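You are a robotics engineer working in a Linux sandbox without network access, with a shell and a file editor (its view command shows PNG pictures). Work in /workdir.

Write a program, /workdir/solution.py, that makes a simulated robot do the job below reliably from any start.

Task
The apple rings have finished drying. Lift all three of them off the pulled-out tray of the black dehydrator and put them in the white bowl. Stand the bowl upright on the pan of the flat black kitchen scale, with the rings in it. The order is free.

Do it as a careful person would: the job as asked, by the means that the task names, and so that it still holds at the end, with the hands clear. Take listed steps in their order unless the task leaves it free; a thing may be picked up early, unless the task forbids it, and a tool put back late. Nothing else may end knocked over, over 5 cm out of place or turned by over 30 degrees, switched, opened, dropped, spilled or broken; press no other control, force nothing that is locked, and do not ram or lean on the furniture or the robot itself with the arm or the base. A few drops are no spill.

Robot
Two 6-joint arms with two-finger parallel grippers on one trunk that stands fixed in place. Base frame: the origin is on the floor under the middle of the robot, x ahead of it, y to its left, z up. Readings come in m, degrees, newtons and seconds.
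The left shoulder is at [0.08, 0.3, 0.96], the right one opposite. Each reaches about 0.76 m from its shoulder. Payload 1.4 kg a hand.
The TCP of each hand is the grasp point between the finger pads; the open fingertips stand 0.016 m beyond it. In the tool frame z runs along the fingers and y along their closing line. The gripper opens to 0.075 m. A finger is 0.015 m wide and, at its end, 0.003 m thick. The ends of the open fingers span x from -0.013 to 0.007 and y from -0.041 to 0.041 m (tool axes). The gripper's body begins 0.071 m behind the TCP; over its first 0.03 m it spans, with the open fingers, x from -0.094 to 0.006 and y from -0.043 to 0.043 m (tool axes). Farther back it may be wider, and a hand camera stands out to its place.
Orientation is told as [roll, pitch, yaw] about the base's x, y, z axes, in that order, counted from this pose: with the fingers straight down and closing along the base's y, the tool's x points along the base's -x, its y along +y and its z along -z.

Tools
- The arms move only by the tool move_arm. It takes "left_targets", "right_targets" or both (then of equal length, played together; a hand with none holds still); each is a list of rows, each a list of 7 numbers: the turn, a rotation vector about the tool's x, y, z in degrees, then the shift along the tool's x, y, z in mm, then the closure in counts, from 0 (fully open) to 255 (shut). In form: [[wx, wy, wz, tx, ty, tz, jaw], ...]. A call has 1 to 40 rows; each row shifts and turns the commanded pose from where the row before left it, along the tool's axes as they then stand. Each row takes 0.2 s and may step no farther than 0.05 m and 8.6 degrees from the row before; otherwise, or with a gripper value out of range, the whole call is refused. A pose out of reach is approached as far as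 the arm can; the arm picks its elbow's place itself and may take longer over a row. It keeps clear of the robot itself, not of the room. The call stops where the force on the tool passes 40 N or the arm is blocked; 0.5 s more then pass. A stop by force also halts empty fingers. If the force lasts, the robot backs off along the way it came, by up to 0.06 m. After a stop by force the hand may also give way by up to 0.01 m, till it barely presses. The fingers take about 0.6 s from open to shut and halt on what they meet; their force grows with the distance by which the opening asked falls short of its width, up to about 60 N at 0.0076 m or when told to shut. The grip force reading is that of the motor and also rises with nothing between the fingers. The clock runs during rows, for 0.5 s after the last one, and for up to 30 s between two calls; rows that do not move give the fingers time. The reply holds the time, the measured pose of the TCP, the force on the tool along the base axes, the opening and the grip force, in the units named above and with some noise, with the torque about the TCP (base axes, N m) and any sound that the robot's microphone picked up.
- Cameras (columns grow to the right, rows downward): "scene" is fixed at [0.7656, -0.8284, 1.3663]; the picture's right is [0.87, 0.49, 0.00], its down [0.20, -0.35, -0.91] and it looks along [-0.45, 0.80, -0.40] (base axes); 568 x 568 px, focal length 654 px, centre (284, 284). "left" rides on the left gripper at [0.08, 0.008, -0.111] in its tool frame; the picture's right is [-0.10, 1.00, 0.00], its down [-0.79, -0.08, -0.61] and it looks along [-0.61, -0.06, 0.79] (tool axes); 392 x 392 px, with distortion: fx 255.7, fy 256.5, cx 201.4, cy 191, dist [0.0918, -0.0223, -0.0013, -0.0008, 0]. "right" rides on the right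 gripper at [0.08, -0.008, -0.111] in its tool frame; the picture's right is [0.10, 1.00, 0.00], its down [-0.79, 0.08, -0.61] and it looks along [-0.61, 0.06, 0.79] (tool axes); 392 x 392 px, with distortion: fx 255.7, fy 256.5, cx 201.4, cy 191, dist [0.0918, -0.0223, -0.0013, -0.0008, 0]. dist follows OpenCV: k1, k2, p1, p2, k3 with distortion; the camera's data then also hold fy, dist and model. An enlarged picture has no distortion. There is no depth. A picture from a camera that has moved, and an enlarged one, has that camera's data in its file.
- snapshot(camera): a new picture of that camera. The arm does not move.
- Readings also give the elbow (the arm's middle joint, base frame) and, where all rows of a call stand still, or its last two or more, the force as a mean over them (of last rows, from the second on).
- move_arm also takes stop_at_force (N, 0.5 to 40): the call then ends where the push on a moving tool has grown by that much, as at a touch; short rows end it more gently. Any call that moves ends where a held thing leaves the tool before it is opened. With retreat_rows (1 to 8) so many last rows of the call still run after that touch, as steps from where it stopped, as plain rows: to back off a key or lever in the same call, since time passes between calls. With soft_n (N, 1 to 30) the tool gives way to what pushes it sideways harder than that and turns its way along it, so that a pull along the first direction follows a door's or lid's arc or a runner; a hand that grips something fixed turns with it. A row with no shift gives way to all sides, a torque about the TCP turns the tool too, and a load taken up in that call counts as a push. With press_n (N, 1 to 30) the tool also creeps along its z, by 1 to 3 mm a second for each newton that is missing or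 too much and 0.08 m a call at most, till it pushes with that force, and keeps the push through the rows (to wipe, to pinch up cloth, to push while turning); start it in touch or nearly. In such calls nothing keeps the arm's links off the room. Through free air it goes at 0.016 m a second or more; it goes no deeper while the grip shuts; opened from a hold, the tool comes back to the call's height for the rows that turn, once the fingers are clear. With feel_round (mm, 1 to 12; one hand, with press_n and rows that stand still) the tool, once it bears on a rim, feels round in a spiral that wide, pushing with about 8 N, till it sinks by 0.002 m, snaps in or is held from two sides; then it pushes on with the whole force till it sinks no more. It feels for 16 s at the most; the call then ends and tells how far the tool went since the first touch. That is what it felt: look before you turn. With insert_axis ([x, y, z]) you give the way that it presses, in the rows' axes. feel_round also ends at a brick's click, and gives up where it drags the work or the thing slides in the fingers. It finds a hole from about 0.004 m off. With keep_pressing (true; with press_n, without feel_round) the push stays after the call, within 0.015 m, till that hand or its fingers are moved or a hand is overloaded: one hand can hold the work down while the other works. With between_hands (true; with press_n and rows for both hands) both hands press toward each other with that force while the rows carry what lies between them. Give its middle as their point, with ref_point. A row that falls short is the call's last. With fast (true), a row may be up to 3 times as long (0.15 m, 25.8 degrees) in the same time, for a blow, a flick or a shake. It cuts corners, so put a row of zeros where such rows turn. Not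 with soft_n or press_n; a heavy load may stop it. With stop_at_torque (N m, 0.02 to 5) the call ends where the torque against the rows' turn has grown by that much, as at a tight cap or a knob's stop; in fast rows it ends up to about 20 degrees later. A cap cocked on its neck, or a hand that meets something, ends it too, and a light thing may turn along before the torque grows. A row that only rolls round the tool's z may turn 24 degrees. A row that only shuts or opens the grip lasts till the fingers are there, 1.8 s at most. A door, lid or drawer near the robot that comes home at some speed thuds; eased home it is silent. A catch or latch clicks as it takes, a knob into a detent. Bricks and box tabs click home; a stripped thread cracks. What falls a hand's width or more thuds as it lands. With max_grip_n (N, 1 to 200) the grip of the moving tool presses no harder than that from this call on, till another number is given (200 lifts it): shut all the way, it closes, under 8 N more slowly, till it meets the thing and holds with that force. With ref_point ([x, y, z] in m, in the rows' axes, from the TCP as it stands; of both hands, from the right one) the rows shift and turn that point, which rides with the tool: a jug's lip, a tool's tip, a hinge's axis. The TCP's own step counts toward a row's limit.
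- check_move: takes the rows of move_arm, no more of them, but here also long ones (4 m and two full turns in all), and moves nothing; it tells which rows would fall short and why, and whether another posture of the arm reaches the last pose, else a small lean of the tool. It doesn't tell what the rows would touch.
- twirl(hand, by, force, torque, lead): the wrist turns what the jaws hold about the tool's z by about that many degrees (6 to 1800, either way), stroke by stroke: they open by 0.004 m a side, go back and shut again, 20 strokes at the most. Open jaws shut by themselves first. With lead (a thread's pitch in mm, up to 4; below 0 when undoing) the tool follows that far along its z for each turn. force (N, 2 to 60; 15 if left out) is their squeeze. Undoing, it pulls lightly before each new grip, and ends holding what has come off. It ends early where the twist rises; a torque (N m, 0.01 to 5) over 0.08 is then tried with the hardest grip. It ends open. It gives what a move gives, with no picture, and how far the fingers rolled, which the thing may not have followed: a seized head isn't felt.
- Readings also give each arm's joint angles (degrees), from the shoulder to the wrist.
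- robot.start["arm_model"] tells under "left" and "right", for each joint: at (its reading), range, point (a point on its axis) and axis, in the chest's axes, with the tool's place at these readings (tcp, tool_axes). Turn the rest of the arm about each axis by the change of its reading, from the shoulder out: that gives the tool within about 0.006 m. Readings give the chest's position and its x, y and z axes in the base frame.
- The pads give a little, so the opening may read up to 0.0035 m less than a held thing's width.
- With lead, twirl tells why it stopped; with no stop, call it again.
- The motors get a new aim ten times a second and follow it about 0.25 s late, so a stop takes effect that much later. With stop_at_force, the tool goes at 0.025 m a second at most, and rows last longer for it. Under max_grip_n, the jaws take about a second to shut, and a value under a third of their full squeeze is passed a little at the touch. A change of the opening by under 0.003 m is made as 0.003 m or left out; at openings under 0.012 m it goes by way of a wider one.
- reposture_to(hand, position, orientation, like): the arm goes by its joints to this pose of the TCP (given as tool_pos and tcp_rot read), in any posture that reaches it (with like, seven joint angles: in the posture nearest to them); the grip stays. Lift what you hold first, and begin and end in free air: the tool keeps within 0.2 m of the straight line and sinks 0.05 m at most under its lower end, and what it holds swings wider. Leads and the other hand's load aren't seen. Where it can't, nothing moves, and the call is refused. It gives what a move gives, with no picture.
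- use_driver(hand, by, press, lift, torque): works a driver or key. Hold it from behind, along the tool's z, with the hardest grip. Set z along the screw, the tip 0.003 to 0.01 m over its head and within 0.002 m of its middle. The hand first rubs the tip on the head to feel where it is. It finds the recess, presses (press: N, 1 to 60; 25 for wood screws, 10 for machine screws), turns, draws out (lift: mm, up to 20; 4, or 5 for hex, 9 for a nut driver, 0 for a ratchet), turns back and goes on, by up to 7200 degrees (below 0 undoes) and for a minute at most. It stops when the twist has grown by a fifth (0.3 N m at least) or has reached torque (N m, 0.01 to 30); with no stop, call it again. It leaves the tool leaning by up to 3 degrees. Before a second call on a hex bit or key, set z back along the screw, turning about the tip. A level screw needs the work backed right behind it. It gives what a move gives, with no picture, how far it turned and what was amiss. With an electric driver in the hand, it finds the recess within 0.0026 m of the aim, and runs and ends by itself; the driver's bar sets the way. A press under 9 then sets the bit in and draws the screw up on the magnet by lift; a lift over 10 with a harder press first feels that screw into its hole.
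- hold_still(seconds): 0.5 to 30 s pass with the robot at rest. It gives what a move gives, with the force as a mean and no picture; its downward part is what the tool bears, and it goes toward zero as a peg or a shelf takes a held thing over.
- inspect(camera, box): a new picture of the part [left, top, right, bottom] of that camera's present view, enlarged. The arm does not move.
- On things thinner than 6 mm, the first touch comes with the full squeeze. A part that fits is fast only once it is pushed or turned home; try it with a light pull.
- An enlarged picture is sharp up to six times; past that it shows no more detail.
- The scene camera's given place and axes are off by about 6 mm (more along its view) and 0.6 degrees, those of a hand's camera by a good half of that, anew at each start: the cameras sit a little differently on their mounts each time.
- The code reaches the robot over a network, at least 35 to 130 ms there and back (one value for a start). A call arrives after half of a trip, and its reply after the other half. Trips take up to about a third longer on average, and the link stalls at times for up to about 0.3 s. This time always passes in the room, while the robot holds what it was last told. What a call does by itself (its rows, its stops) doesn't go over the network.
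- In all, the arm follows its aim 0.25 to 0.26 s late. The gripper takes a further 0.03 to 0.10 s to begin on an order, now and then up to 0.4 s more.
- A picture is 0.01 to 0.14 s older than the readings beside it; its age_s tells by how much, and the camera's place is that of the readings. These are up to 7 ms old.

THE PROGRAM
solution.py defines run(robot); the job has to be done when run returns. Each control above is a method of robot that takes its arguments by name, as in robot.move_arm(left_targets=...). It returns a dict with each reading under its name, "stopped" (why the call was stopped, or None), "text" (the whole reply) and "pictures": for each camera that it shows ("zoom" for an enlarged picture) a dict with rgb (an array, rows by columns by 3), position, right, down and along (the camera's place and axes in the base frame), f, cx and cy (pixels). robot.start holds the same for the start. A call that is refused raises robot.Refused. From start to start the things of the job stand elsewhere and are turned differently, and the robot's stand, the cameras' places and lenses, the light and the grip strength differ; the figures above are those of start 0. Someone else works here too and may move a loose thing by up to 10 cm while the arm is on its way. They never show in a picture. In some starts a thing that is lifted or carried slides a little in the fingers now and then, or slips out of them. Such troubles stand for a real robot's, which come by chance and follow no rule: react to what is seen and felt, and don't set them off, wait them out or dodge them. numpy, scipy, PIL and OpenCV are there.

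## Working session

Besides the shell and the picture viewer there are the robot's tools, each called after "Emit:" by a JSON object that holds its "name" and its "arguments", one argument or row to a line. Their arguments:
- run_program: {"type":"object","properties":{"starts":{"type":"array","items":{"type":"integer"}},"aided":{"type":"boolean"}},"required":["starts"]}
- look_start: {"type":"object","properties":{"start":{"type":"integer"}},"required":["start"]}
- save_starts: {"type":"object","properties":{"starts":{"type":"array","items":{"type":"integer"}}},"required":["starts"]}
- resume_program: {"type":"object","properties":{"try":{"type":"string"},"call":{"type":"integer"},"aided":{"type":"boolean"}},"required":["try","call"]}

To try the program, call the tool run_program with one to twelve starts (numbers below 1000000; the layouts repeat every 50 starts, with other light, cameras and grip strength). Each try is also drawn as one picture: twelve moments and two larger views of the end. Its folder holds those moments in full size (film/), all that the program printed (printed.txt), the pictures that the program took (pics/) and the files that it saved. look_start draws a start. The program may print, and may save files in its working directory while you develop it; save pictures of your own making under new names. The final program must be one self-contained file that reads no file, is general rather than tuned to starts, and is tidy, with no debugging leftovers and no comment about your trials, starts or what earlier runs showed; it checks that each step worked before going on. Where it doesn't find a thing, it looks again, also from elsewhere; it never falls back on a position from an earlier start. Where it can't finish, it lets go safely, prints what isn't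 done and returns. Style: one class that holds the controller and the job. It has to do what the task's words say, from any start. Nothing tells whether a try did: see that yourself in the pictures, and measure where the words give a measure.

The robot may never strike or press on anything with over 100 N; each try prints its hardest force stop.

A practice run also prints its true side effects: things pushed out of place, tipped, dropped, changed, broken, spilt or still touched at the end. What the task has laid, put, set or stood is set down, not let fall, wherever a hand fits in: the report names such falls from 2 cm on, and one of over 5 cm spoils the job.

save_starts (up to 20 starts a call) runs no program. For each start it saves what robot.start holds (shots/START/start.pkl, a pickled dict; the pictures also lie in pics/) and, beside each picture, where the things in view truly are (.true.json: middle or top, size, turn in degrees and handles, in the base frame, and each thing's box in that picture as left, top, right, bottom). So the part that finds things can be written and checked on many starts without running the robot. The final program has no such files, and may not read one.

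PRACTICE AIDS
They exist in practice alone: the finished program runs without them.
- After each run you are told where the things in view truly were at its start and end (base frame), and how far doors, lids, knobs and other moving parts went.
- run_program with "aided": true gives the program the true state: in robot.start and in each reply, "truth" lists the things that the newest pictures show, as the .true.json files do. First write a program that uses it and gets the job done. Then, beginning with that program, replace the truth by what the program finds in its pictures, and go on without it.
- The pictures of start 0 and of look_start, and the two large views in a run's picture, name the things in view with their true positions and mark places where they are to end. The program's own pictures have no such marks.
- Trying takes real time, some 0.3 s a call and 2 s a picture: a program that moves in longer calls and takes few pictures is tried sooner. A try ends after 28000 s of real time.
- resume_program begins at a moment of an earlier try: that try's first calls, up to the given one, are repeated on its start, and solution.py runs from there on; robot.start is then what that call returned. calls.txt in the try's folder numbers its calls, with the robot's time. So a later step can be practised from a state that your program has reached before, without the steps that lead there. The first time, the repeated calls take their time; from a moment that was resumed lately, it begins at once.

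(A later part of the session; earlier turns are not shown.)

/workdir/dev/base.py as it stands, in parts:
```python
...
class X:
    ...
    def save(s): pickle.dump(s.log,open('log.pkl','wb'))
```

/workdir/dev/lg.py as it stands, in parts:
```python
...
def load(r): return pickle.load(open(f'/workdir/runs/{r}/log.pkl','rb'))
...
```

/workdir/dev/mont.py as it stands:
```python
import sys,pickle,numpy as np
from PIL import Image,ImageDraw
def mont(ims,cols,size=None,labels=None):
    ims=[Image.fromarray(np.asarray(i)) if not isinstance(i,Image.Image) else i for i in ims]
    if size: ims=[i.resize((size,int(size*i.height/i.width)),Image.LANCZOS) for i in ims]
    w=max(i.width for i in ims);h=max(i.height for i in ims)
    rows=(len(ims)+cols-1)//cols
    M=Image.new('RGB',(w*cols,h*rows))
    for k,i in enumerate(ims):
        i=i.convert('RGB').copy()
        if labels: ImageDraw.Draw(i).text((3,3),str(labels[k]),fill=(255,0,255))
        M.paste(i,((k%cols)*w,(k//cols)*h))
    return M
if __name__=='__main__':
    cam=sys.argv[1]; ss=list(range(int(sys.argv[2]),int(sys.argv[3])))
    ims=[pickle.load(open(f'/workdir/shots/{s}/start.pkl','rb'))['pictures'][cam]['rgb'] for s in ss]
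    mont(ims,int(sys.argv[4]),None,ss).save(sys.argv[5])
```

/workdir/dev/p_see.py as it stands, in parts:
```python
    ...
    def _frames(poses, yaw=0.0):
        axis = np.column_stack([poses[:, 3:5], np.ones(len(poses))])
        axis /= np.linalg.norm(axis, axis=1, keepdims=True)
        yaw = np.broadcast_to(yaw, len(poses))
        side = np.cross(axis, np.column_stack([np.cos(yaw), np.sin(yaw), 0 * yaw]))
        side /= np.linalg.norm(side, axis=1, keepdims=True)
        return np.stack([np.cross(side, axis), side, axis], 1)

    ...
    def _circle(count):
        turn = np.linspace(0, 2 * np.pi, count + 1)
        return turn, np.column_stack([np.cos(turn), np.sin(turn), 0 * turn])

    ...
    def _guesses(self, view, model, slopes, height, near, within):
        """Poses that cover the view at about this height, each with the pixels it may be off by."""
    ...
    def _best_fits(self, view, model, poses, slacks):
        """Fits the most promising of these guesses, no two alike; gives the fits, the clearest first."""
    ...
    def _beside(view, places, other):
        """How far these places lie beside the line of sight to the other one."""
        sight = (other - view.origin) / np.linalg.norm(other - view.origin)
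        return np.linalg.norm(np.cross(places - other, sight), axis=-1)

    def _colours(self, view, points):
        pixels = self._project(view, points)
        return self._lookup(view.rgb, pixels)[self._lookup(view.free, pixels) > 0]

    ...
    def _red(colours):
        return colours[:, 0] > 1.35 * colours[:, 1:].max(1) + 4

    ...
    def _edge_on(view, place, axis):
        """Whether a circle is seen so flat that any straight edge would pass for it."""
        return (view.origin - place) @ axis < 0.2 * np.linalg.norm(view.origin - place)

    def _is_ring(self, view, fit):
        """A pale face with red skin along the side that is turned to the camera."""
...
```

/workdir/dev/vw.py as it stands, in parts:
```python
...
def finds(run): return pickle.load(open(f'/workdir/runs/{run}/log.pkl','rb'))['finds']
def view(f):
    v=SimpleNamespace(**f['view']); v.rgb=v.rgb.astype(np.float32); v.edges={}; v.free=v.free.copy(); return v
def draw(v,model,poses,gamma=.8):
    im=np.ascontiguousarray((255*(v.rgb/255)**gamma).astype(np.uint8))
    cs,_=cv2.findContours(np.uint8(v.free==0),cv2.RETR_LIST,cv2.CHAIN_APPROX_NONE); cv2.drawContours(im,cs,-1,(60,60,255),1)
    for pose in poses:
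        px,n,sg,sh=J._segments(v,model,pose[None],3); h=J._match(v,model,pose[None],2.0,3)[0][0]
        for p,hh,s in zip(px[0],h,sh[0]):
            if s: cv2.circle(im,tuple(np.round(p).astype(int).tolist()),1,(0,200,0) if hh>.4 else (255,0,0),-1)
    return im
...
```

```bash
cd /workdir/dev && cat > t74.py <<'E'
from vw import *
F={f['n']:f for f in finds('013_start74') if f['model']=='ring'}
ims=[];lab=[]
for n in (93,105,266,272,280,284):
    if n not in F: print('no',n); continue
    f=F[n]; v=view(f); m=J.models.ring
    C=[t for t in f['truth'] if t['name']=='apple ring' and 'centre' in t]
    fits=J._best_fits(v,m,*J._guesses(v,m,np.outer(m.nods,v.axes[:2,2]),m.height,None,0.14))
    print(n,v.camera,[(t['centre'],t.get('tilt')) for t in C])
    for ft in fits[:3]:
        circle = J._circle(36)[1] @ J._frames(ft.pose[None])[0]
        sight = np.cross(ft.axis, np.cross(v.origin - ft.place, ft.axis))
        near = circle[circle @ sight > 0.4*np.linalg.norm(sight)]
        skin = J._colours(v, ft.place + near*0.032 - ft.axis*0.0035); face=J._colours(v, ft.place+circle*0.021)
        el=np.degrees(np.arcsin((v.origin-ft.place)@ft.axis/np.linalg.norm(v.origin-ft.place)))
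        print('   ',ft.place*1000,'s%.2f sh%.2f el%.0f'%(ft.support,ft.shown.mean(),el),'red%.2f'%(J._red(skin).mean() if len(skin) else -1),np.median(skin,0) if len(skin) else None,np.median(face,0) if len(face) else None,J._is_ring(v,ft))
    im=draw(v,m,[]); ims.append(im); lab.append(str(n))
mont(ims,3,560,lab).save('a.png')
E
python3 t74.py
```

```text
93 left [([0.449, -0.148, 0.927], 0), ([0.459, -0.078, 0.913], 180), ([0.447, -0.148, 0.921], 0)]
    [461.  -79.  910.7] s0.62 sh1.00 el37 red0.08 [64. 49. 41.] [129. 125.  99.] False
    [452.2 -69.2 920.3] s0.61 sh1.00 el40 red0.21 [49.5 33.5 31. ] [125. 120.  96.] False
    [446.6 -64.  927. ] s0.58 sh1.00 el39 red0.14 [48. 34. 32.] [120. 116.  92.] False
105 scene [([0.449, -0.148, 0.927], 0), ([0.459, -0.078, 0.913], 180), ([0.447, -0.148, 0.921], 0)]
    [ 443.8 -690.4  957.7] s0.52 sh1.00 el25 red0.00 [229. 211. 203.] [233. 216. 208.] False
    [ 446.5 -163.9  921.2] s0.51 sh1.00 el31 red0.00 [137. 121. 107.] [172. 157. 145.] False
    [ 553.4 -544.4  902.1] s0.51 sh1.00 el22 red0.00 [233.  215.5 210.5] [245. 227. 221.] False
266 left [([0.459, -0.078, 0.913], 180)]
    [444.2 -62.6 922.9] s0.85 sh0.72 el35 red0.18 [62. 43. 40.] [203.5 198.5 164. ] False
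    [443.7 -62.1 923.6] s0.85 sh0.72 el35 red0.18 [62. 43. 40.] [203.5 198.5 164. ] False
    [445.4 -63.9 921.7] s0.83 sh0.73 el35 red0.18 [56. 42. 39.] [204. 200. 164.] False
272 right [([0.459, -0.078, 0.913], 180)]
    [458.4 -86.6 919.7] s0.97 sh0.77 el56 red0.00 [101.  88.  85.] [243. 230. 185.] False
    [458.5 -86.5 919.4] s0.97 sh0.77 el57 red0.00 [105.  90.  85.] [243. 230. 185.] False
    [458.4 -86.6 920. ] s0.97 sh0.77 el56 red0.00 [101.  88.  85.] [243. 230. 185.] False
280 right [([0.459, -0.078, 0.913], 180)]
    [455.7 -88.3 918. ] s0.99 sh1.00 el47 red0.15 [107.  85.  73.] [236. 223. 179.] False
    [454.  -89.4 920.3] s0.98 sh1.00 el46 red0.15 [105.  88.  82.] [235. 223. 179.] False
    [454.3 -89.2 919.8] s0.98 sh1.00 el47 red0.15 [105.  88.  82.] [235. 223. 179.] False
284 right [([0.459, -0.078, 0.913], 180)]
    [454.1 -87.1 929.9] s0.98 sh1.00 el43 red0.38 [88. 60. 48.] [218. 204. 164.] False
    [454.4 -87.1 929.7] s0.97 sh1.00 el43 red0.38 [88. 60. 48.] [218. 204. 164.] False
    [454.7 -87.  929.4] s0.97 sh1.00 el43 red0.38 [88. 60. 48.] [218. 204. 164.] False
```

View /workdir/dev/a.png

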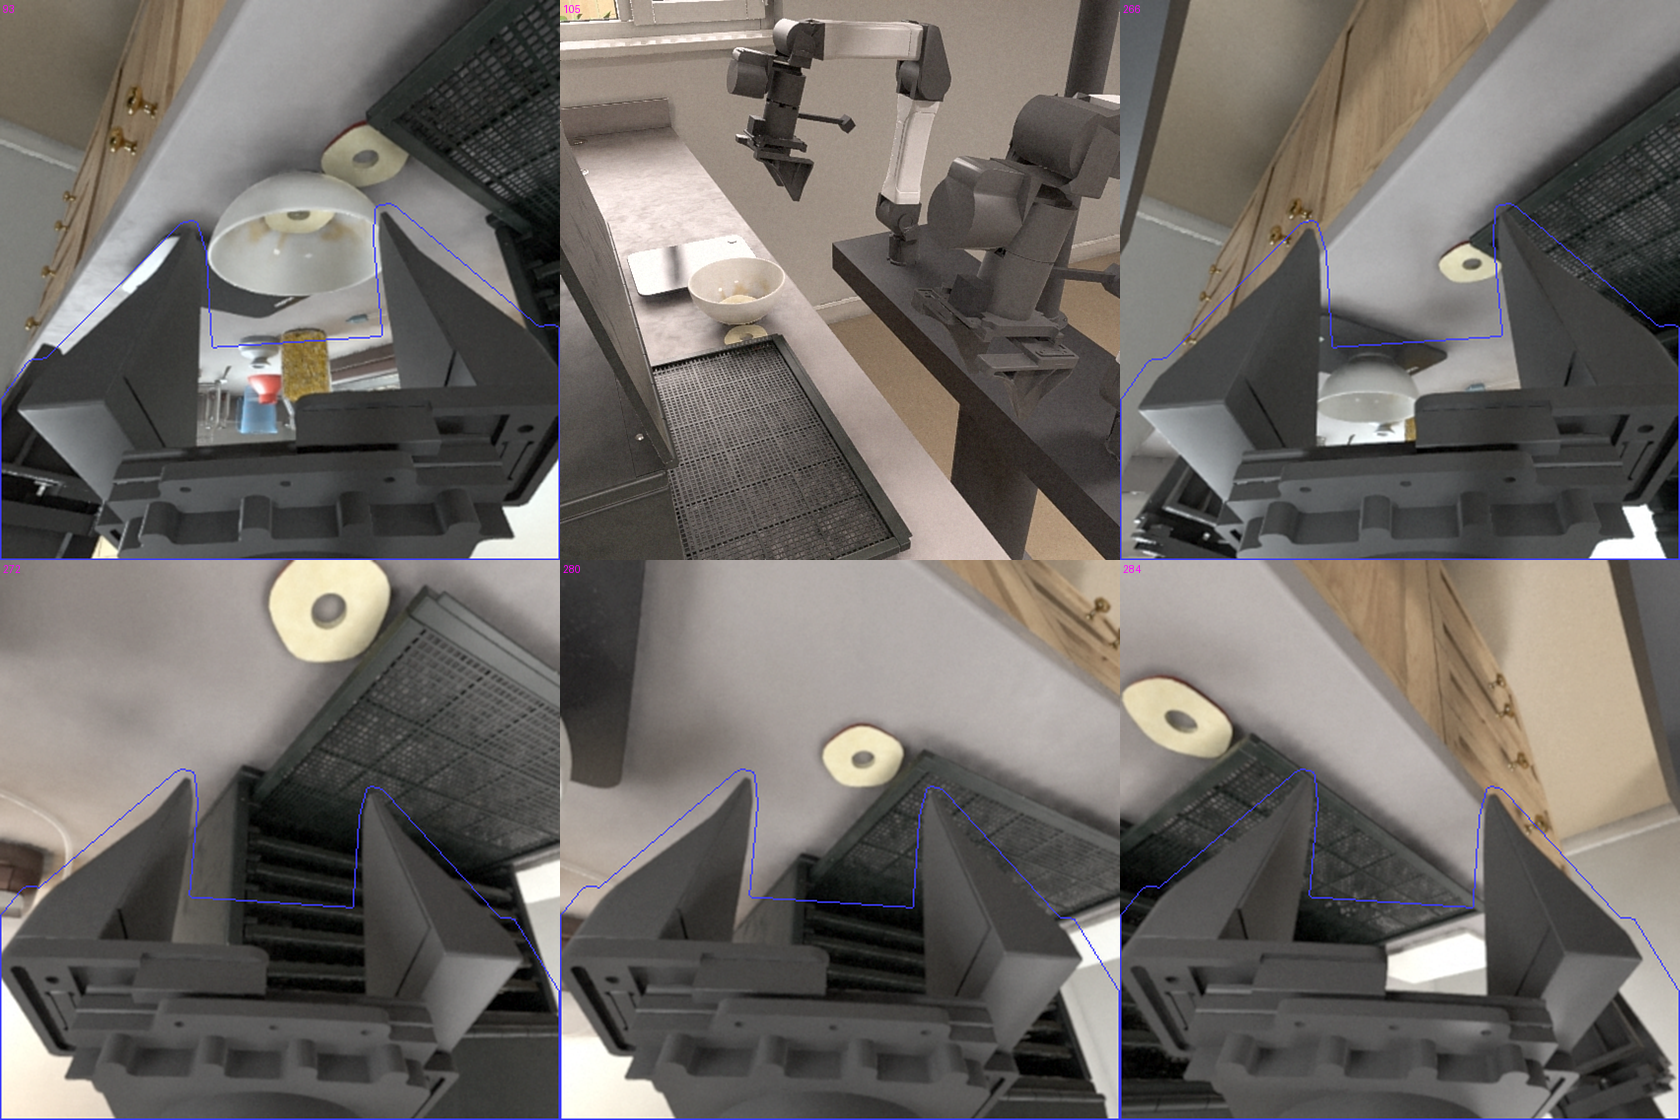

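```bash
cd /workdir/dev && python3 - <<'E'
import json,glob
f=sorted(glob.glob('/workdir/shots/0/**/*scene.true.json',recursive=True))[0]
T=json.load(open(f)); T=T if isinstance(T,list) else T.get('things',T)
for t in T:
    if 'apple' in t['name'] or 'dish' in t['name']: print(t)
E
cat > t_feat.py <<'E'
from vw import *
import os,sys
m=J.models.ring
rows=[]
runs=sys.argv[2:]
for run in runs:
    for f in finds(run):
        if f['model']!='ring': continue
        v=view(f)
        C=np.array([t['centre'] for t in f['truth'] if t['name']=='apple ring' and 'centre' in t]).reshape(-1,3)+[0,0,.003]
        tl=[t.get('tilt') or 0 for t in f['truth'] if t['name']=='apple ring' and 'centre' in t]
        near=f['near']; h=m.height if near is None else near[2]
        level=np.outer(m.nods,v.axes[:2,2]); askew=[t*w[:2] for t in m.tilts for w in J._circle(8)[1][1:]]
        for kind,sl in (('L',level),('A',askew)):
            if kind=='A' and f['fits'] and np.linalg.norm(f['fits'][0][0][3:5])<.2 : continue
            fits=J._best_fits(v,m,*J._guesses(v,m,sl,h,near,f['within'])); kept=[]
            for ft in fits:
                if ft.support<.5 or any(J._beside(v,ft.place,o.place)<.016 for o in kept): continue
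                kept.append(ft)
                e=J._beside(v,C,ft.place) if len(C) else np.array([1.]); 
                rows.append(dict(run=run,n=f['n'],cam=v.camera,kind=kind,pose=ft.pose,support=ft.support,shown=ft.shown.mean(),err=e.min(),tilt=tl[e.argmin()] if len(C) else None,h=h))
pickle.dump(rows,open(sys.argv[1],'wb'))
E
(python3 t_feat.py feat_a.pkl 013_start68 013_start70 013_start72 009_start55 009_start67 009_start52 &
python3 t_feat.py feat_b.pkl 013_start73 013_start74 013_start75 009_start61; wait)
```

```text
{'name': 'apple ring', 'centre': [0.49, 0.145, 0.931], 'size': [0.066, 0.066, 0.006], 'yaw': -90.0, 'tilt': 1, 'foot_top_z': [0.928, 0.935], 'box': [404, 282, 445, 301]}
{'name': 'apple ring', 'centre': [0.49, 0.25, 0.931], 'size': [0.066, 0.066, 0.006], 'yaw': -90.0, 'tilt': 1, 'foot_top_z': [0.928, 0.935], 'box': [424, 262, 462, 279]}
{'name': 'apple ring', 'centre': [0.475, 0.06, 0.931], 'size': [0.066, 0.066, 0.006], 'yaw': -90.0, 'tilt': 1, 'foot_top_z': [0.927, 0.935], 'box': [376, 298, 420, 320]}
{'name': 'used dish', 'centre': [0.503, -0.146, 0.944], 'size': [0.15, 0.148, 0.068], 'yaw': 178.0, 'tilt': 0, 'foot_top_z': [0.91, 0.978], 'box': [305, 314, 425, 402]}
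Still running in the background as job /tmp/bash_jobs.1000/b720703bd07c (pid 4779).
```

```bash
cd /workdir/dev; ls -la feat_* 2>/dev/null; ps aux | grep t_feat | head; cat /tmp/bash_jobs.1000/b720703bd07c/rc /tmp/bash_jobs.1000/b720703bd07c/stderr 2>/dev/null
```

```text
-rw-r--r-- 1 agent agent 120649 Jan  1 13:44 feat_a.pkl
-rw-r--r-- 1 agent agent 236613 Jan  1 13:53 feat_b.pkl
agent     4918  0.0  0.0   4320  2664 ?        S    14:21   0:00 grep t_feat
0
```

```bash
cd /workdir/dev && cat > t_feat2.py <<'E'
from vw import *
rows=pickle.load(open('feat_a.pkl','rb'))+pickle.load(open('feat_b.pkl','rb'))
cache={}
out=[]
for r in rows:
    if r['run'] not in cache: cache={r['run']:{f['n']:f for f in finds(r['run']) if f['model']=='ring'}}
    v=view(cache[r['run']][r['n']]); pose=r['pose']; fr=J._frames(pose[None])[0]; axis=fr[2]; place=pose[:3]
    circle=J._circle(36)[1]@fr
    sight=np.cross(axis,np.cross(v.origin-place,axis)); near=circle[circle@sight>.4*np.linalg.norm(sight)]
    skin=J._colours(v,place+near*.032-axis*.0035); face=J._colours(v,place+circle*.021); hole=J._colours(v,place+circle*.005); out_=J._colours(v,place+circle*.039)
    if len(face)<12 or r['shown']<.55 or J._edge_on(v,place,axis) or abs(place[2]-r['h'])>.05: continue
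    yel=lambda c:(c[:,1]-c[:,2])/(c[:,1]+5)
    r.update(red=J._red(skin).mean() if len(skin)>3 else 0,gr=np.median(face[:,1]/(face[:,0]+1)),yel=np.percentile(yel(face),15),yout=np.median(yel(out_)) if len(out_) else 0,
             g=np.median(face[:,1]), hole=(np.percentile(hole[:,1],30)/np.median(face[:,1]) if len(hole) else 1), even=np.percentile(face[:,1],10)/np.percentile(face[:,1],90))
    out.append(r)
pickle.dump(out,open('feat.pkl','wb'))
def pr(r): print(r['run'][-2:],r['n'],r['cam'][0],r['kind'],'e%.0f'%(r['err']*1000),'tilt',r['tilt'],'fit%.0f'%np.degrees(np.arctan(np.linalg.norm(r['pose'][3:5]))),' '.join('%s %.2f'%(k,r[k]) for k in('support','red','gr','yel','yout','hole','even')),'g%.0f'%r['g'])
T=[r for r in out if r['err']<.02 and r['support']>.6]; Fs=[r for r in out if r['err']>.035 and r['support']>.6]
print(len(T),len(Fs))
for k in('support','red','gr','yel','hole','even','g'):
    print(k,'T',np.percentile([r[k] for r in T],[0,2,10,50,90,98,100]).round(2).tolist(),'F',np.percentile([r[k] for r in Fs],[0,2,10,50,90,98,100]).round(2).tolist())
print('true, no red'); [pr(r) for r in T if r['red']<=.4]
print('false, old pass'); [pr(r) for r in Fs if r['red']>.4 and r['gr']>.75]
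print('false, yellow'); [pr(r) for r in Fs if r['yel']>.1 and r['gr']>.85 and r['hole']<.9]
E
python3 t_feat2.py
```

```text
462 80
support T [0.6, 0.61, 0.67, 0.95, 0.98, 0.98, 1.0] F [0.61, 0.61, 0.62, 0.65, 0.72, 0.79, 0.8]
red T [0.0, 0.0, 0.0, 0.93, 1.0, 1.0, 1.0] F [0.0, 0.0, 0.0, 0.0, 0.0, 0.5, 0.85]
gr T [0.82, 0.88, 0.91, 0.97, 1.0, 1.0, 1.05] F [0.75, 0.75, 0.76, 0.89, 1.0, 1.02, 1.03]
yel T [-0.02, -0.0, 0.0, 0.1, 0.19, 0.21, 0.27] F [-0.04, -0.04, -0.02, 0.03, 0.43, 0.46, 0.5]
hole T [0.01, 0.08, 0.15, 0.37, 0.73, 1.01, 1.07] F [0.58, 0.76, 0.84, 0.94, 1.07, 1.18, 1.48]
even T [0.23, 0.39, 0.71, 0.91, 0.99, 1.0, 1.0] F [0.29, 0.46, 0.61, 0.74, 0.89, 0.95, 0.99]
g T [109.5, 149.22, 185.0, 233.0, 255.0, 255.0, 255.0] F [83.0, 88.16, 98.0, 169.5, 218.3, 239.82, 255.0]
true, no red
68 209 s L e5 tilt 0 fit7 support 0.72 red 0.00 gr 0.94 yel 0.18 yout 0.04 hole 0.62 even 0.92 g219
68 227 s L e5 tilt 0 fit6 support 0.62 red 0.00 gr 0.93 yel 0.18 yout 0.04 hole 0.62 even 0.93 g218
68 229 r L e15 tilt 0 fit10 support 0.66 red 0.00 gr 0.95 yel 0.16 yout 0.11 hole 0.87 even 0.59 g222
68 229 r A e14 tilt 0 fit12 support 0.76 red 0.00 gr 0.95 yel 0.16 yout 0.10 hole 0.96 even 0.59 g220
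68 231 r L e12 tilt 0 fit7 support 0.78 red 0.00 gr 1.00 yel 0.11 yout 0.09 hole 0.56 even 0.98 g255
70 84 s A e13 tilt 0 fit18 support 0.64 red 0.00 gr 0.90 yel 0.15 yout 0.03 hole 1.07 even 0.66 g194
70 86 l L e3 tilt 0 fit11 support 0.71 red 0.00 gr 0.92 yel 0.13 yout 0.10 hole 0.88 even 0.92 g223
70 86 l A e3 tilt 0 fit13 support 0.69 red 0.00 gr 0.92 yel 0.15 yout 0.10 hole 0.89 even 0.83 g223
70 155 s L e12 tilt 0 fit5 support 0.66 red 0.00 gr 0.90 yel 0.18 yout 0.04 hole 0.39 even 0.69 g190
70 155 s A e11 tilt 156 fit28 support 0.85 red 0.00 gr 0.90 yel 0.18 yout 0.05 hole 0.19 even 0.97 g205
70 155 s A e14 tilt 0 fit17 support 0.67 red 0.00 gr 0.90 yel 0.18 yout 0.04 hole 0.27 even 0.88 g197
70 189 s L e11 tilt 180 fit6 support 0.62 red 0.00 gr 0.90 yel 0.19 yout 0.00 hole 0.38 even 0.97 g201
70 189 s A e9 tilt 180 fit13 support 0.69 red 0.00 gr 0.90 yel 0.19 yout 0.03 hole 0.37 even 0.90 g202
70 190 s L e13 tilt 180 fit7 support 0.64 red 0.00 gr 0.90 yel 0.19 yout 0.02 hole 0.42 even 0.90 g201
70 190 s A e9 tilt 180 fit13 support 0.69 red 0.00 gr 0.90 yel 0.19 yout 0.03 hole 0.37 even 0.90 g202
72 133 s A e18 tilt 0 fit17 support 0.62 red 0.00 gr 0.94 yel 0.09 yout 0.01 hole 1.00 even 0.67 g200
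72 137 l L e9 tilt 0 fit7 support 0.68 red 0.00 gr 0.89 yel 0.23 yout 0.14 hole 0.64 even 0.55 g209
72 163 s L e17 tilt 0 fit11 support 0.61 red 0.00 gr 0.94 yel 0.08 yout 0.01 hole 0.98 even 0.88 g210
72 221 s L e9 tilt 0 fit2 support 0.95 red 0.38 gr 0.95 yel 0.17 yout 0.02 hole 0.60 even 0.91 g200
72 221 s A e9 tilt 0 fit3 support 0.92 red 0.38 gr 0.95 yel 0.17 yout 0.02 hole 0.57 even 0.91 g199
55 208 s A e10 tilt 0 fit16 support 0.64 red 0.00 gr 0.93 yel 0.10 yout 0.08 hole 1.02 even 0.85 g206
55 209 s A e10 tilt 0 fit16 support 0.65 red 0.00 gr 0.93 yel 0.11 yout 0.08 hole 1.01 even 0.86 g206
52 166 s L e5 tilt 0 fit7 support 0.71 red 0.00 gr 0.92 yel 0.15 yout 0.02 hole 0.40 even 0.45 g166
52 166 s A e5 tilt 0 fit14 support 0.64 red 0.00 gr 0.92 yel 0.15 yout 0.02 hole 0.40 even 0.44 g166
52 167 s L e4 tilt 0 fit8 support 0.79 red 0.00 gr 0.92 yel 0.15 yout 0.02 hole 0.40 even 0.31 g164
52 167 s A e6 tilt 0 fit9 support 0.76 red 0.00 gr 0.92 yel 0.15 yout 0.02 hole 0.40 even 0.41 g166
73 101 l A e16 tilt 0 fit13 support 0.67 red 0.00 gr 0.98 yel 0.15 yout 0.04 hole 0.66 even 0.74 g224
73 109 l A e17 tilt 56 fit16 support 0.61 red 0.00 gr 0.99 yel 0.10 yout 0.04 hole 1.04 even 0.80 g210
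73 115 r L e11 tilt 0 fit3 support 0.94 red 0.00 gr 1.00 yel 0.09 yout 0.10 hole 0.37 even 0.99 g255
73 115 r A e14 tilt 0 fit13 support 0.81 red 0.00 gr 1.00 yel 0.08 yout 0.10 hole 0.35 even 0.98 g255
73 123 r L e8 tilt 0 fit1 support 0.86 red 0.00 gr 1.00 yel 0.06 yout 0.02 hole 0.28 even 0.99 g255
73 156 l L e17 tilt 17 fit7 support 0.71 red 0.00 gr 0.99 yel 0.10 yout 0.03 hole 0.55 even 0.93 g252
74 89 l A e10 tilt 180 fit19 support 0.67 red 0.00 gr 0.96 yel 0.17 yout 0.06 hole 0.75 even 0.62 g143
74 93 l L e2 tilt 180 fit9 support 0.62 red 0.08 gr 0.96 yel 0.17 yout 0.04 hole 0.61 even 0.69 g125
74 93 l A e1 tilt 0 fit13 support 0.72 red 0.00 gr 0.97 yel 0.16 yout 0.06 hole 0.69 even 0.56 g169
74 93 l A e2 tilt 180 fit11 support 0.63 red 0.15 gr 0.96 yel 0.17 yout 0.05 hole 0.64 even 0.70 g125
74 97 l L e10 tilt 180 fit4 support 0.61 red 0.11 gr 0.96 yel 0.17 yout 0.07 hole 0.78 even 0.26 g110
74 101 l A e1 tilt 0 fit18 support 0.81 red 0.00 gr 0.97 yel 0.10 yout 0.08 hole 1.02 even 0.93 g157
74 115 r L e1 tilt 0 fit3 support 0.95 red 0.00 gr 0.93 yel 0.18 yout 0.07 hole 0.32 even 0.90 g187
74 115 r A e1 tilt 0 fit4 support 0.95 red 0.07 gr 0.93 yel 0.18 yout 0.07 hole 0.32 even 0.90 g187
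74 151 s L e3 tilt 180 fit6 support 0.74 red 0.00 gr 0.88 yel 0.05 yout 0.05 hole 0.50 even 0.87 g192
74 151 s A e1 tilt 20 fit17 support 0.82 red 0.08 gr 0.88 yel 0.20 yout 0.10 hole 0.36 even 0.96 g201
74 153 l L e8 tilt 180 fit3 support 0.61 red 0.00 gr 0.98 yel 0.06 yout 0.01 hole 0.49 even 0.33 g230
74 153 l A e3 tilt 180 fit17 support 0.61 red 0.00 gr 0.97 yel 0.16 yout 0.02 hole 0.95 even 0.49 g232
74 157 l L e6 tilt 180 fit2 support 0.73 red 0.14 gr 0.97 yel 0.17 yout 0.01 hole 0.47 even 0.76 g180
74 157 l L e5 tilt 20 fit10 support 0.70 red 0.00 gr 0.97 yel 0.16 yout 0.07 hole 0.45 even 0.85 g184
74 157 l A e5 tilt 20 fit12 support 0.75 red 0.00 gr 0.97 yel 0.16 yout 0.06 hole 0.45 even 0.86 g184
74 157 l A e2 tilt 180 fit12 support 0.68 red 0.15 gr 0.97 yel 0.16 yout 0.02 hole 0.50 even 0.86 g182
74 161 l L e8 tilt 20 fit6 support 0.77 red 0.00 gr 0.97 yel 0.14 yout 0.04 hole 0.49 even 0.91 g211
74 161 l L e11 tilt 180 fit3 support 0.68 red 0.11 gr 0.97 yel 0.14 yout 0.01 hole 0.51 even 0.26 g201
74 161 l A e9 tilt 20 fit11 support 0.84 red 0.00 gr 0.97 yel 0.14 yout 0.04 hole 0.45 even 0.95 g212
74 161 l A e7 tilt 180 fit15 support 0.75 red 0.00 gr 0.97 yel 0.12 yout 0.01 hole 0.80 even 0.49 g201
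74 165 l L e8 tilt 180 fit3 support 0.79 red 0.17 gr 0.96 yel 0.17 yout 0.03 hole 0.43 even 0.48 g146
74 165 l L e9 tilt 20 fit5 support 0.66 red 0.00 gr 0.97 yel 0.14 yout 0.04 hole 0.46 even 0.95 g182
74 165 l A e7 tilt 20 fit14 support 0.81 red 0.00 gr 0.97 yel 0.13 yout 0.04 hole 0.48 even 0.92 g182
74 165 l A e5 tilt 180 fit12 support 0.74 red 0.00 gr 0.96 yel 0.17 yout 0.05 hole 0.44 even 0.79 g149
74 169 s L e3 tilt 180 fit6 support 0.74 red 0.00 gr 0.88 yel 0.07 yout 0.06 hole 0.51 even 0.86 g191
74 169 s A e1 tilt 20 fit16 support 0.82 red 0.08 gr 0.88 yel 0.20 yout 0.11 hole 0.37 even 0.94 g199
74 171 r L e3 tilt 180 fit3 support 0.97 red 0.00 gr 0.93 yel 0.19 yout 0.04 hole 0.43 even 0.84 g177
74 171 r A e3 tilt 180 fit15 support 0.81 red 0.00 gr 0.93 yel 0.18 yout 0.04 hole 0.50 even 0.84 g178
74 173 r L e9 tilt 20 fit7 support 0.75 red 0.20 gr 0.93 yel 0.18 yout 0.09 hole 0.48 even 0.94 g186
74 173 r A e1 tilt 20 fit18 support 0.87 red 0.25 gr 0.93 yel 0.18 yout 0.08 hole 0.32 even 0.95 g187
74 179 r A e7 tilt 20 fit28 support 0.60 red 0.00 gr 0.93 yel 0.18 yout 0.07 hole 0.42 even 0.48 g173
74 181 r L e4 tilt 180 fit1 support 0.98 red 0.15 gr 0.92 yel 0.20 yout 0.05 hole 0.42 even 0.82 g153
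74 181 r A e4 tilt 180 fit2 support 0.97 red 0.15 gr 0.92 yel 0.21 yout 0.05 hole 0.42 even 0.82 g153
74 216 s L e2 tilt 180 fit4 support 0.68 red 0.00 gr 0.96 yel 0.04 yout 0.04 hole 0.38 even 0.75 g242
74 216 s A e3 tilt 180 fit11 support 0.64 red 0.00 gr 0.96 yel 0.08 yout 0.04 hole 0.45 even 0.78 g242
74 218 l L e7 tilt 180 fit3 support 0.61 red 0.00 gr 1.00 yel 0.07 yout 0.00 hole 0.42 even 0.31 g254
74 218 l A e3 tilt 180 fit15 support 0.64 red 0.00 gr 1.00 yel 0.08 yout 0.03 hole 0.53 even 0.48 g255
74 222 l L e7 tilt 180 fit3 support 0.73 red 0.07 gr 0.98 yel 0.16 yout 0.00 hole 0.45 even 0.74 g219
74 222 l A e3 tilt 180 fit12 support 0.72 red 0.14 gr 0.98 yel 0.16 yout 0.01 hole 0.44 even 0.90 g221
74 226 l L e10 tilt 180 fit3 support 0.71 red 0.00 gr 0.99 yel 0.12 yout 0.00 hole 0.43 even 0.25 g212
74 226 l A e7 tilt 180 fit15 support 0.75 red 0.00 gr 0.99 yel 0.11 yout 0.00 hole 0.69 even 0.41 g211
74 230 l L e8 tilt 180 fit3 support 0.84 red 0.18 gr 0.97 yel 0.16 yout 0.01 hole 0.38 even 0.38 g195
74 230 l A e5 tilt 180 fit12 support 0.73 red 0.00 gr 0.97 yel 0.16 yout 0.03 hole 0.42 even 0.89 g196
74 234 s L e3 tilt 180 fit6 support 0.74 red 0.00 gr 0.96 yel 0.05 yout 0.05 hole 0.40 even 0.75 g245
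74 234 s A e3 tilt 180 fit12 support 0.63 red 0.00 gr 0.96 yel 0.08 yout 0.05 hole 0.43 even 0.78 g244
74 236 r L e4 tilt 180 fit3 support 0.98 red 0.00 gr 0.94 yel 0.18 yout 0.02 hole 0.42 even 0.83 g212
74 236 r A e5 tilt 180 fit14 support 0.77 red 0.00 gr 0.94 yel 0.18 yout 0.03 hole 0.45 even 0.85 g213
74 244 r L e9 tilt 180 fit1 support 0.98 red 0.15 gr 0.94 yel 0.18 yout 0.02 hole 0.46 even 0.83 g223
74 244 r A e9 tilt 180 fit2 support 0.97 red 0.14 gr 0.94 yel 0.18 yout 0.02 hole 0.46 even 0.82 g223
74 246 r L e5 tilt 0 fit3 support 0.93 red 0.00 gr 0.93 yel 0.19 yout 0.06 hole 0.40 even 0.83 g186
74 246 r A e3 tilt 0 fit10 support 0.70 red 0.08 gr 0.94 yel 0.18 yout 0.07 hole 0.41 even 0.87 g188
74 248 r L e11 tilt 180 fit1 support 0.98 red 0.31 gr 0.93 yel 0.19 yout 0.03 hole 0.36 even 0.88 g194
74 250 r L e7 tilt 180 fit1 support 0.99 red 0.23 gr 0.94 yel 0.18 yout 0.03 hole 0.41 even 0.84 g220
74 250 r A e7 tilt 180 fit1 support 0.96 red 0.23 gr 0.94 yel 0.18 yout 0.03 hole 0.41 even 0.84 g219
74 252 s L e3 tilt 180 fit6 support 0.75 red 0.00 gr 0.96 yel 0.07 yout 0.04 hole 0.43 even 0.75 g243
74 252 s A e3 tilt 180 fit12 support 0.64 red 0.00 gr 0.96 yel 0.08 yout 0.04 hole 0.43 even 0.78 g244
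74 254 l L e8 tilt 180 fit4 support 0.61 red 0.00 gr 1.00 yel 0.05 yout 0.01 hole 0.43 even 0.31 g255
74 254 l A e3 tilt 180 fit15 support 0.67 red 0.00 gr 1.00 yel 0.06 yout 0.03 hole 0.66 even 0.45 g255
74 258 l L e7 tilt 180 fit3 support 0.73 red 0.21 gr 0.98 yel 0.16 yout 0.01 hole 0.43 even 0.74 g220
74 258 l A e3 tilt 180 fit12 support 0.65 red 0.07 gr 0.98 yel 0.16 yout 0.01 hole 0.43 even 0.90 g224
74 262 l L e10 tilt 180 fit3 support 0.70 red 0.00 gr 0.99 yel 0.13 yout 0.00 hole 0.44 even 0.24 g247
74 262 l A e7 tilt 180 fit15 support 0.74 red 0.00 gr 0.99 yel 0.12 yout 0.00 hole 0.84 even 0.46 g247
74 266 l L e8 tilt 180 fit3 support 0.85 red 0.18 gr 0.97 yel 0.16 yout 0.01 hole 0.36 even 0.23 g198
74 266 l A e5 tilt 180 fit12 support 0.75 red 0.00 gr 0.97 yel 0.16 yout 0.02 hole 0.41 even 0.90 g200
74 270 s L e3 tilt 180 fit6 support 0.77 red 0.00 gr 0.95 yel 0.06 yout 0.04 hole 0.42 even 0.78 g243
74 270 s A e3 tilt 180 fit11 support 0.66 red 0.00 gr 0.96 yel 0.08 yout 0.05 hole 0.43 even 0.79 g244
74 272 r L e7 tilt 180 fit1 support 0.97 red 0.00 gr 0.94 yel 0.18 yout 0.03 hole 0.41 even 0.83 g230
74 272 r A e11 tilt 180 fit15 support 0.78 red 0.00 gr 0.94 yel 0.18 yout 0.03 hole 0.51 even 0.88 g229
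74 274 r L e4 tilt 0 fit2 support 0.97 red 0.00 gr 0.94 yel 0.18 yout 0.07 hole 0.35 even 0.80 g189
74 274 r A e1 tilt 0 fit13 support 0.63 red 0.00 gr 0.94 yel 0.18 yout 0.08 hole 0.36 even 0.88 g188
74 280 r L e9 tilt 180 fit1 support 0.99 red 0.15 gr 0.94 yel 0.18 yout 0.03 hole 0.43 even 0.83 g223
74 280 r A e9 tilt 180 fit3 support 0.95 red 0.15 gr 0.94 yel 0.18 yout 0.03 hole 0.43 even 0.83 g223
74 282 r L e5 tilt 0 fit2 support 0.94 red 0.00 gr 0.93 yel 0.18 yout 0.06 hole 0.44 even 0.84 g193
74 282 r A e2 tilt 0 fit9 support 0.75 red 0.08 gr 0.93 yel 0.18 yout 0.06 hole 0.45 even 0.85 g185
74 284 r L e10 tilt 180 fit1 support 0.98 red 0.38 gr 0.93 yel 0.19 yout 0.03 hole 0.38 even 0.88 g204
74 284 r A e10 tilt 180 fit2 support 0.95 red 0.31 gr 0.93 yel 0.19 yout 0.03 hole 0.38 even 0.88 g204
74 286 r L e3 tilt 0 fit2 support 0.86 red 0.00 gr 0.93 yel 0.19 yout 0.06 hole 0.44 even 0.84 g185
74 286 r A e2 tilt 0 fit7 support 0.63 red 0.00 gr 0.93 yel 0.18 yout 0.06 hole 0.47 even 0.86 g188
75 85 s A e11 tilt 157 fit27 support 0.67 red 0.33 gr 0.94 yel 0.05 yout 0.04 hole 0.32 even 0.75 g235
75 87 l A e9 tilt 0 fit14 support 0.78 red 0.00 gr 0.97 yel 0.11 yout 0.13 hole 0.94 even 0.98 g225
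75 89 l A e8 tilt 0 fit14 support 0.76 red 0.00 gr 0.95 yel 0.14 yout 0.14 hole 1.01 even 0.95 g214
75 105 s A e11 tilt 157 fit27 support 0.70 red 0.36 gr 0.95 yel 0.03 yout 0.04 hole 0.33 even 0.77 g244
75 107 l A e8 tilt 0 fit14 support 0.80 red 0.00 gr 0.97 yel 0.10 yout 0.14 hole 1.00 even 0.96 g225
75 109 l A e7 tilt 0 fit14 support 0.73 red 0.00 gr 0.95 yel 0.12 yout 0.14 hole 1.01 even 0.90 g229
75 122 s A e11 tilt 157 fit27 support 0.76 red 0.36 gr 0.98 yel 0.02 yout 0.04 hole 0.32 even 0.78 g247
75 124 l A e9 tilt 0 fit15 support 0.74 red 0.00 gr 0.96 yel 0.14 yout 0.13 hole 0.99 even 0.91 g214
75 126 l A e8 tilt 0 fit16 support 0.64 red 0.00 gr 0.95 yel 0.14 yout 0.14 hole 0.92 even 0.84 g219
75 135 s A e11 tilt 157 fit27 support 0.77 red 0.36 gr 0.98 yel 0.03 yout 0.05 hole 0.33 even 0.78 g247
75 137 l A e5 tilt 0 fit17 support 0.62 red 0.00 gr 0.96 yel 0.12 yout 0.13 hole 1.01 even 0.95 g227
75 139 l A e9 tilt 0 fit16 support 0.78 red 0.00 gr 0.96 yel 0.15 yout 0.14 hole 0.96 even 0.80 g210
75 150 s L e12 tilt 0 fit6 support 0.62 red 0.00 gr 0.98 yel -0.02 yout 0.01 hole 1.00 even 0.91 g250
75 150 s A e12 tilt 157 fit26 support 0.84 red 0.29 gr 0.99 yel 0.02 yout 0.04 hole 0.33 even 0.84 g252
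75 152 l A e8 tilt 0 fit18 support 0.75 red 0.00 gr 0.97 yel 0.10 yout 0.13 hole 0.98 even 0.95 g233
75 154 l A e8 tilt 0 fit17 support 0.67 red 0.00 gr 0.95 yel 0.14 yout 0.14 hole 0.88 even 0.82 g210
75 162 s L e11 tilt 0 fit6 support 0.65 red 0.00 gr 0.98 yel -0.02 yout 0.01 hole 1.02 even 0.92 g249
75 162 s A e12 tilt 157 fit27 support 0.83 red 0.36 gr 0.99 yel 0.01 yout 0.05 hole 0.33 even 0.84 g252
75 164 l A e8 tilt 0 fit16 support 0.79 red 0.00 gr 0.96 yel 0.12 yout 0.13 hole 0.96 even 0.95 g219
75 166 l A e6 tilt 0 fit17 support 0.68 red 0.00 gr 0.95 yel 0.12 yout 0.14 hole 1.01 even 0.90 g225
75 176 s L e11 tilt 0 fit6 support 0.63 red 0.00 gr 0.98 yel -0.02 yout 0.01 hole 1.00 even 0.91 g249
75 176 s A e12 tilt 157 fit27 support 0.83 red 0.36 gr 0.99 yel 0.02 yout 0.05 hole 0.34 even 0.84 g253
75 178 l A e8 tilt 0 fit16 support 0.73 red 0.00 gr 0.96 yel 0.10 yout 0.14 hole 0.96 even 0.95 g228
75 180 l A e8 tilt 0 fit17 support 0.72 red 0.00 gr 0.95 yel 0.13 yout 0.14 hole 1.01 even 0.91 g217
75 189 s L e11 tilt 0 fit6 support 0.63 red 0.00 gr 0.98 yel -0.02 yout 0.01 hole 1.02 even 0.91 g245
75 189 s A e12 tilt 157 fit27 support 0.85 red 0.36 gr 0.99 yel 0.02 yout 0.05 hole 0.33 even 0.84 g252
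75 189 s A e12 tilt 0 fit16 support 0.60 red 0.00 gr 0.98 yel -0.01 yout 0.00 hole 1.02 even 0.72 g243
75 191 l A e8 tilt 0 fit17 support 0.77 red 0.00 gr 0.96 yel 0.13 yout 0.13 hole 0.98 even 0.95 g238
75 203 s A e12 tilt 157 fit26 support 0.83 red 0.36 gr 0.99 yel 0.01 yout 0.05 hole 0.32 even 0.84 g254
75 205 l A e9 tilt 0 fit16 support 0.74 red 0.00 gr 0.96 yel 0.13 yout 0.13 hole 0.99 even 0.94 g240
75 207 l A e7 tilt 0 fit17 support 0.71 red 0.00 gr 0.94 yel 0.14 yout 0.14 hole 1.00 even 0.83 g215
75 216 s A e14 tilt 0 fit16 support 0.62 red 0.00 gr 0.97 yel 0.09 yout 0.03 hole 1.04 even 0.67 g246
75 218 l A e7 tilt 0 fit15 support 0.66 red 0.00 gr 0.97 yel 0.13 yout 0.14 hole 0.70 even 0.72 g222
75 220 l A e10 tilt 0 fit17 support 0.69 red 0.00 gr 0.94 yel 0.13 yout 0.14 hole 0.93 even 0.85 g214
75 228 s A e12 tilt 157 fit26 support 0.83 red 0.36 gr 0.99 yel 0.01 yout 0.05 hole 0.34 even 0.83 g251
75 230 l A e8 tilt 0 fit16 support 0.74 red 0.00 gr 0.96 yel 0.12 yout 0.13 hole 0.92 even 0.95 g210
75 274 r A e4 tilt 157 fit27 support 0.98 red 0.38 gr 0.95 yel 0.13 yout 0.09 hole 0.08 even 0.77 g227
75 276 s A e11 tilt 157 fit27 support 0.70 red 0.29 gr 0.98 yel 0.02 yout 0.04 hole 0.31 even 0.85 g251
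75 278 l L e12 tilt 15 fit5 support 0.76 red 0.00 gr 0.98 yel 0.14 yout 0.14 hole 0.51 even 0.98 g238
75 278 l A e14 tilt 15 fit13 support 0.73 red 0.00 gr 0.98 yel 0.14 yout 0.14 hole 0.56 even 0.94 g238
75 304 r L e7 tilt 10 fit1 support 0.83 red 0.00 gr 1.00 yel 0.03 yout 0.07 hole 0.57 even 0.99 g255
75 304 r A e6 tilt 10 fit14 support 0.69 red 0.00 gr 1.00 yel 0.03 yout 0.07 hole 0.42 even 0.99 g255
75 314 s L e12 tilt 10 fit3 support 0.68 red 0.00 gr 1.00 yel 0.07 yout 0.02 hole 0.53 even 0.98 g255
75 314 s A e13 tilt 10 fit11 support 0.70 red 0.00 gr 0.99 yel 0.07 yout 0.01 hole 0.35 even 0.98 g254
75 349 r A e6 tilt 157 fit27 support 0.97 red 0.00 gr 1.00 yel 0.01 yout 0.07 hole 0.14 even 0.99 g255
75 351 s L e12 tilt 10 fit8 support 0.74 red 0.14 gr 0.99 yel 0.03 yout 0.03 hole 0.40 even 0.93 g252
75 351 s A e13 tilt 157 fit27 support 0.86 red 0.07 gr 1.00 yel 0.00 yout 0.04 hole 0.36 even 0.98 g255
75 351 s A e15 tilt 0 fit16 support 0.70 red 0.00 gr 0.99 yel 0.04 yout 0.06 hole 0.39 even 0.94 g253
75 360 r A e3 tilt 157 fit23 support 0.95 red 0.23 gr 1.00 yel 0.00 yout 0.06 hole 0.27 even 0.99 g254
75 364 s L e10 tilt 10 fit2 support 0.61 red 0.14 gr 0.99 yel 0.03 yout 0.05 hole 0.42 even 0.98 g253
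75 364 s A e13 tilt 157 fit27 support 0.85 red 0.14 gr 1.00 yel 0.00 yout 0.04 hole 0.36 even 0.99 g255
75 364 s A e15 tilt 0 fit14 support 0.69 red 0.00 gr 0.99 yel 0.03 yout 0.05 hole 0.40 even 0.94 g251
75 369 r A e3 tilt 157 fit27 support 0.97 red 0.31 gr 1.00 yel 0.00 yout 0.06 hole 0.17 even 0.99 g255
75 371 s L e12 tilt 10 fit8 support 0.71 red 0.07 gr 0.99 yel 0.03 yout 0.02 hole 0.40 even 0.92 g251
75 371 s A e13 tilt 157 fit27 support 0.85 red 0.07 gr 1.00 yel 0.00 yout 0.03 hole 0.35 even 0.99 g255
75 371 s A e15 tilt 0 fit15 support 0.65 red 0.00 gr 0.99 yel 0.04 yout 0.05 hole 0.40 even 0.95 g251
75 376 r A e3 tilt 157 fit27 support 0.97 red 0.38 gr 1.00 yel 0.00 yout 0.06 hole 0.15 even 0.98 g255
75 378 s L e12 tilt 10 fit8 support 0.76 red 0.14 gr 0.99 yel 0.03 yout 0.02 hole 0.40 even 0.94 g252
75 378 s A e13 tilt 157 fit27 support 0.87 red 0.14 gr 1.00 yel 0.00 yout 0.04 hole 0.36 even 0.99 g255
75 378 s A e12 tilt 10 fit10 support 0.68 red 0.00 gr 0.99 yel 0.03 yout 0.02 hole 0.38 even 0.91 g252
75 383 r A e3 tilt 157 fit27 support 0.97 red 0.38 gr 1.00 yel 0.02 yout 0.07 hole 0.15 even 0.99 g255
75 385 s L e12 tilt 10 fit8 support 0.76 red 0.14 gr 0.99 yel 0.03 yout 0.02 hole 0.39 even 0.93 g251
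75 385 s A e13 tilt 157 fit27 support 0.86 red 0.14 gr 1.00 yel 0.00 yout 0.04 hole 0.36 even 0.98 g255
75 385 s A e12 tilt 10 fit11 support 0.68 red 0.00 gr 0.98 yel 0.03 yout 0.02 hole 0.39 even 0.91 g250
75 390 r A e3 tilt 157 fit27 support 0.97 red 0.31 gr 1.00 yel 0.06 yout 0.07 hole 0.13 even 0.98 g254
75 392 s L e12 tilt 10 fit8 support 0.72 red 0.07 gr 0.99 yel 0.03 yout 0.02 hole 0.40 even 0.92 g252
75 392 s A e13 tilt 157 fit27 support 0.87 red 0.07 gr 1.00 yel 0.00 yout 0.04 hole 0.36 even 0.99 g254
75 392 s A e12 tilt 10 fit11 support 0.69 red 0.00 gr 0.98 yel 0.03 yout 0.02 hole 0.40 even 0.91 g250
75 400 r A e2 tilt 157 fit24 support 0.97 red 0.23 gr 1.00 yel 0.00 yout 0.06 hole 0.25 even 0.99 g255
61 102 l L e6 tilt 0 fit8 support 0.71 red 0.00 gr 0.89 yel 0.15 yout 0.08 hole 0.73 even 0.84 g161
61 189 s L e13 tilt 0 fit4 support 0.64 red 0.00 gr 0.93 yel 0.18 yout 0.08 hole 0.51 even 0.71 g209
61 189 s A e14 tilt 0 fit12 support 0.69 red 0.00 gr 0.94 yel 0.17 yout 0.10 hole 0.57 even 0.75 g210
61 190 s L e12 tilt 0 fit2 support 0.63 red 0.00 gr 0.93 yel 0.17 yout 0.05 hole 0.50 even 0.69 g206
61 190 s A e15 tilt 0 fit13 support 0.67 red 0.00 gr 0.94 yel 0.17 yout 0.09 hole 0.59 even 0.71 g208
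false, old pass
68 146 s A e142 tilt 0 fit13 support 0.72 red 0.77 gr 0.76 yel 0.26 yout 0.29 hole 0.88 even 0.72 g134
false, yellow
```

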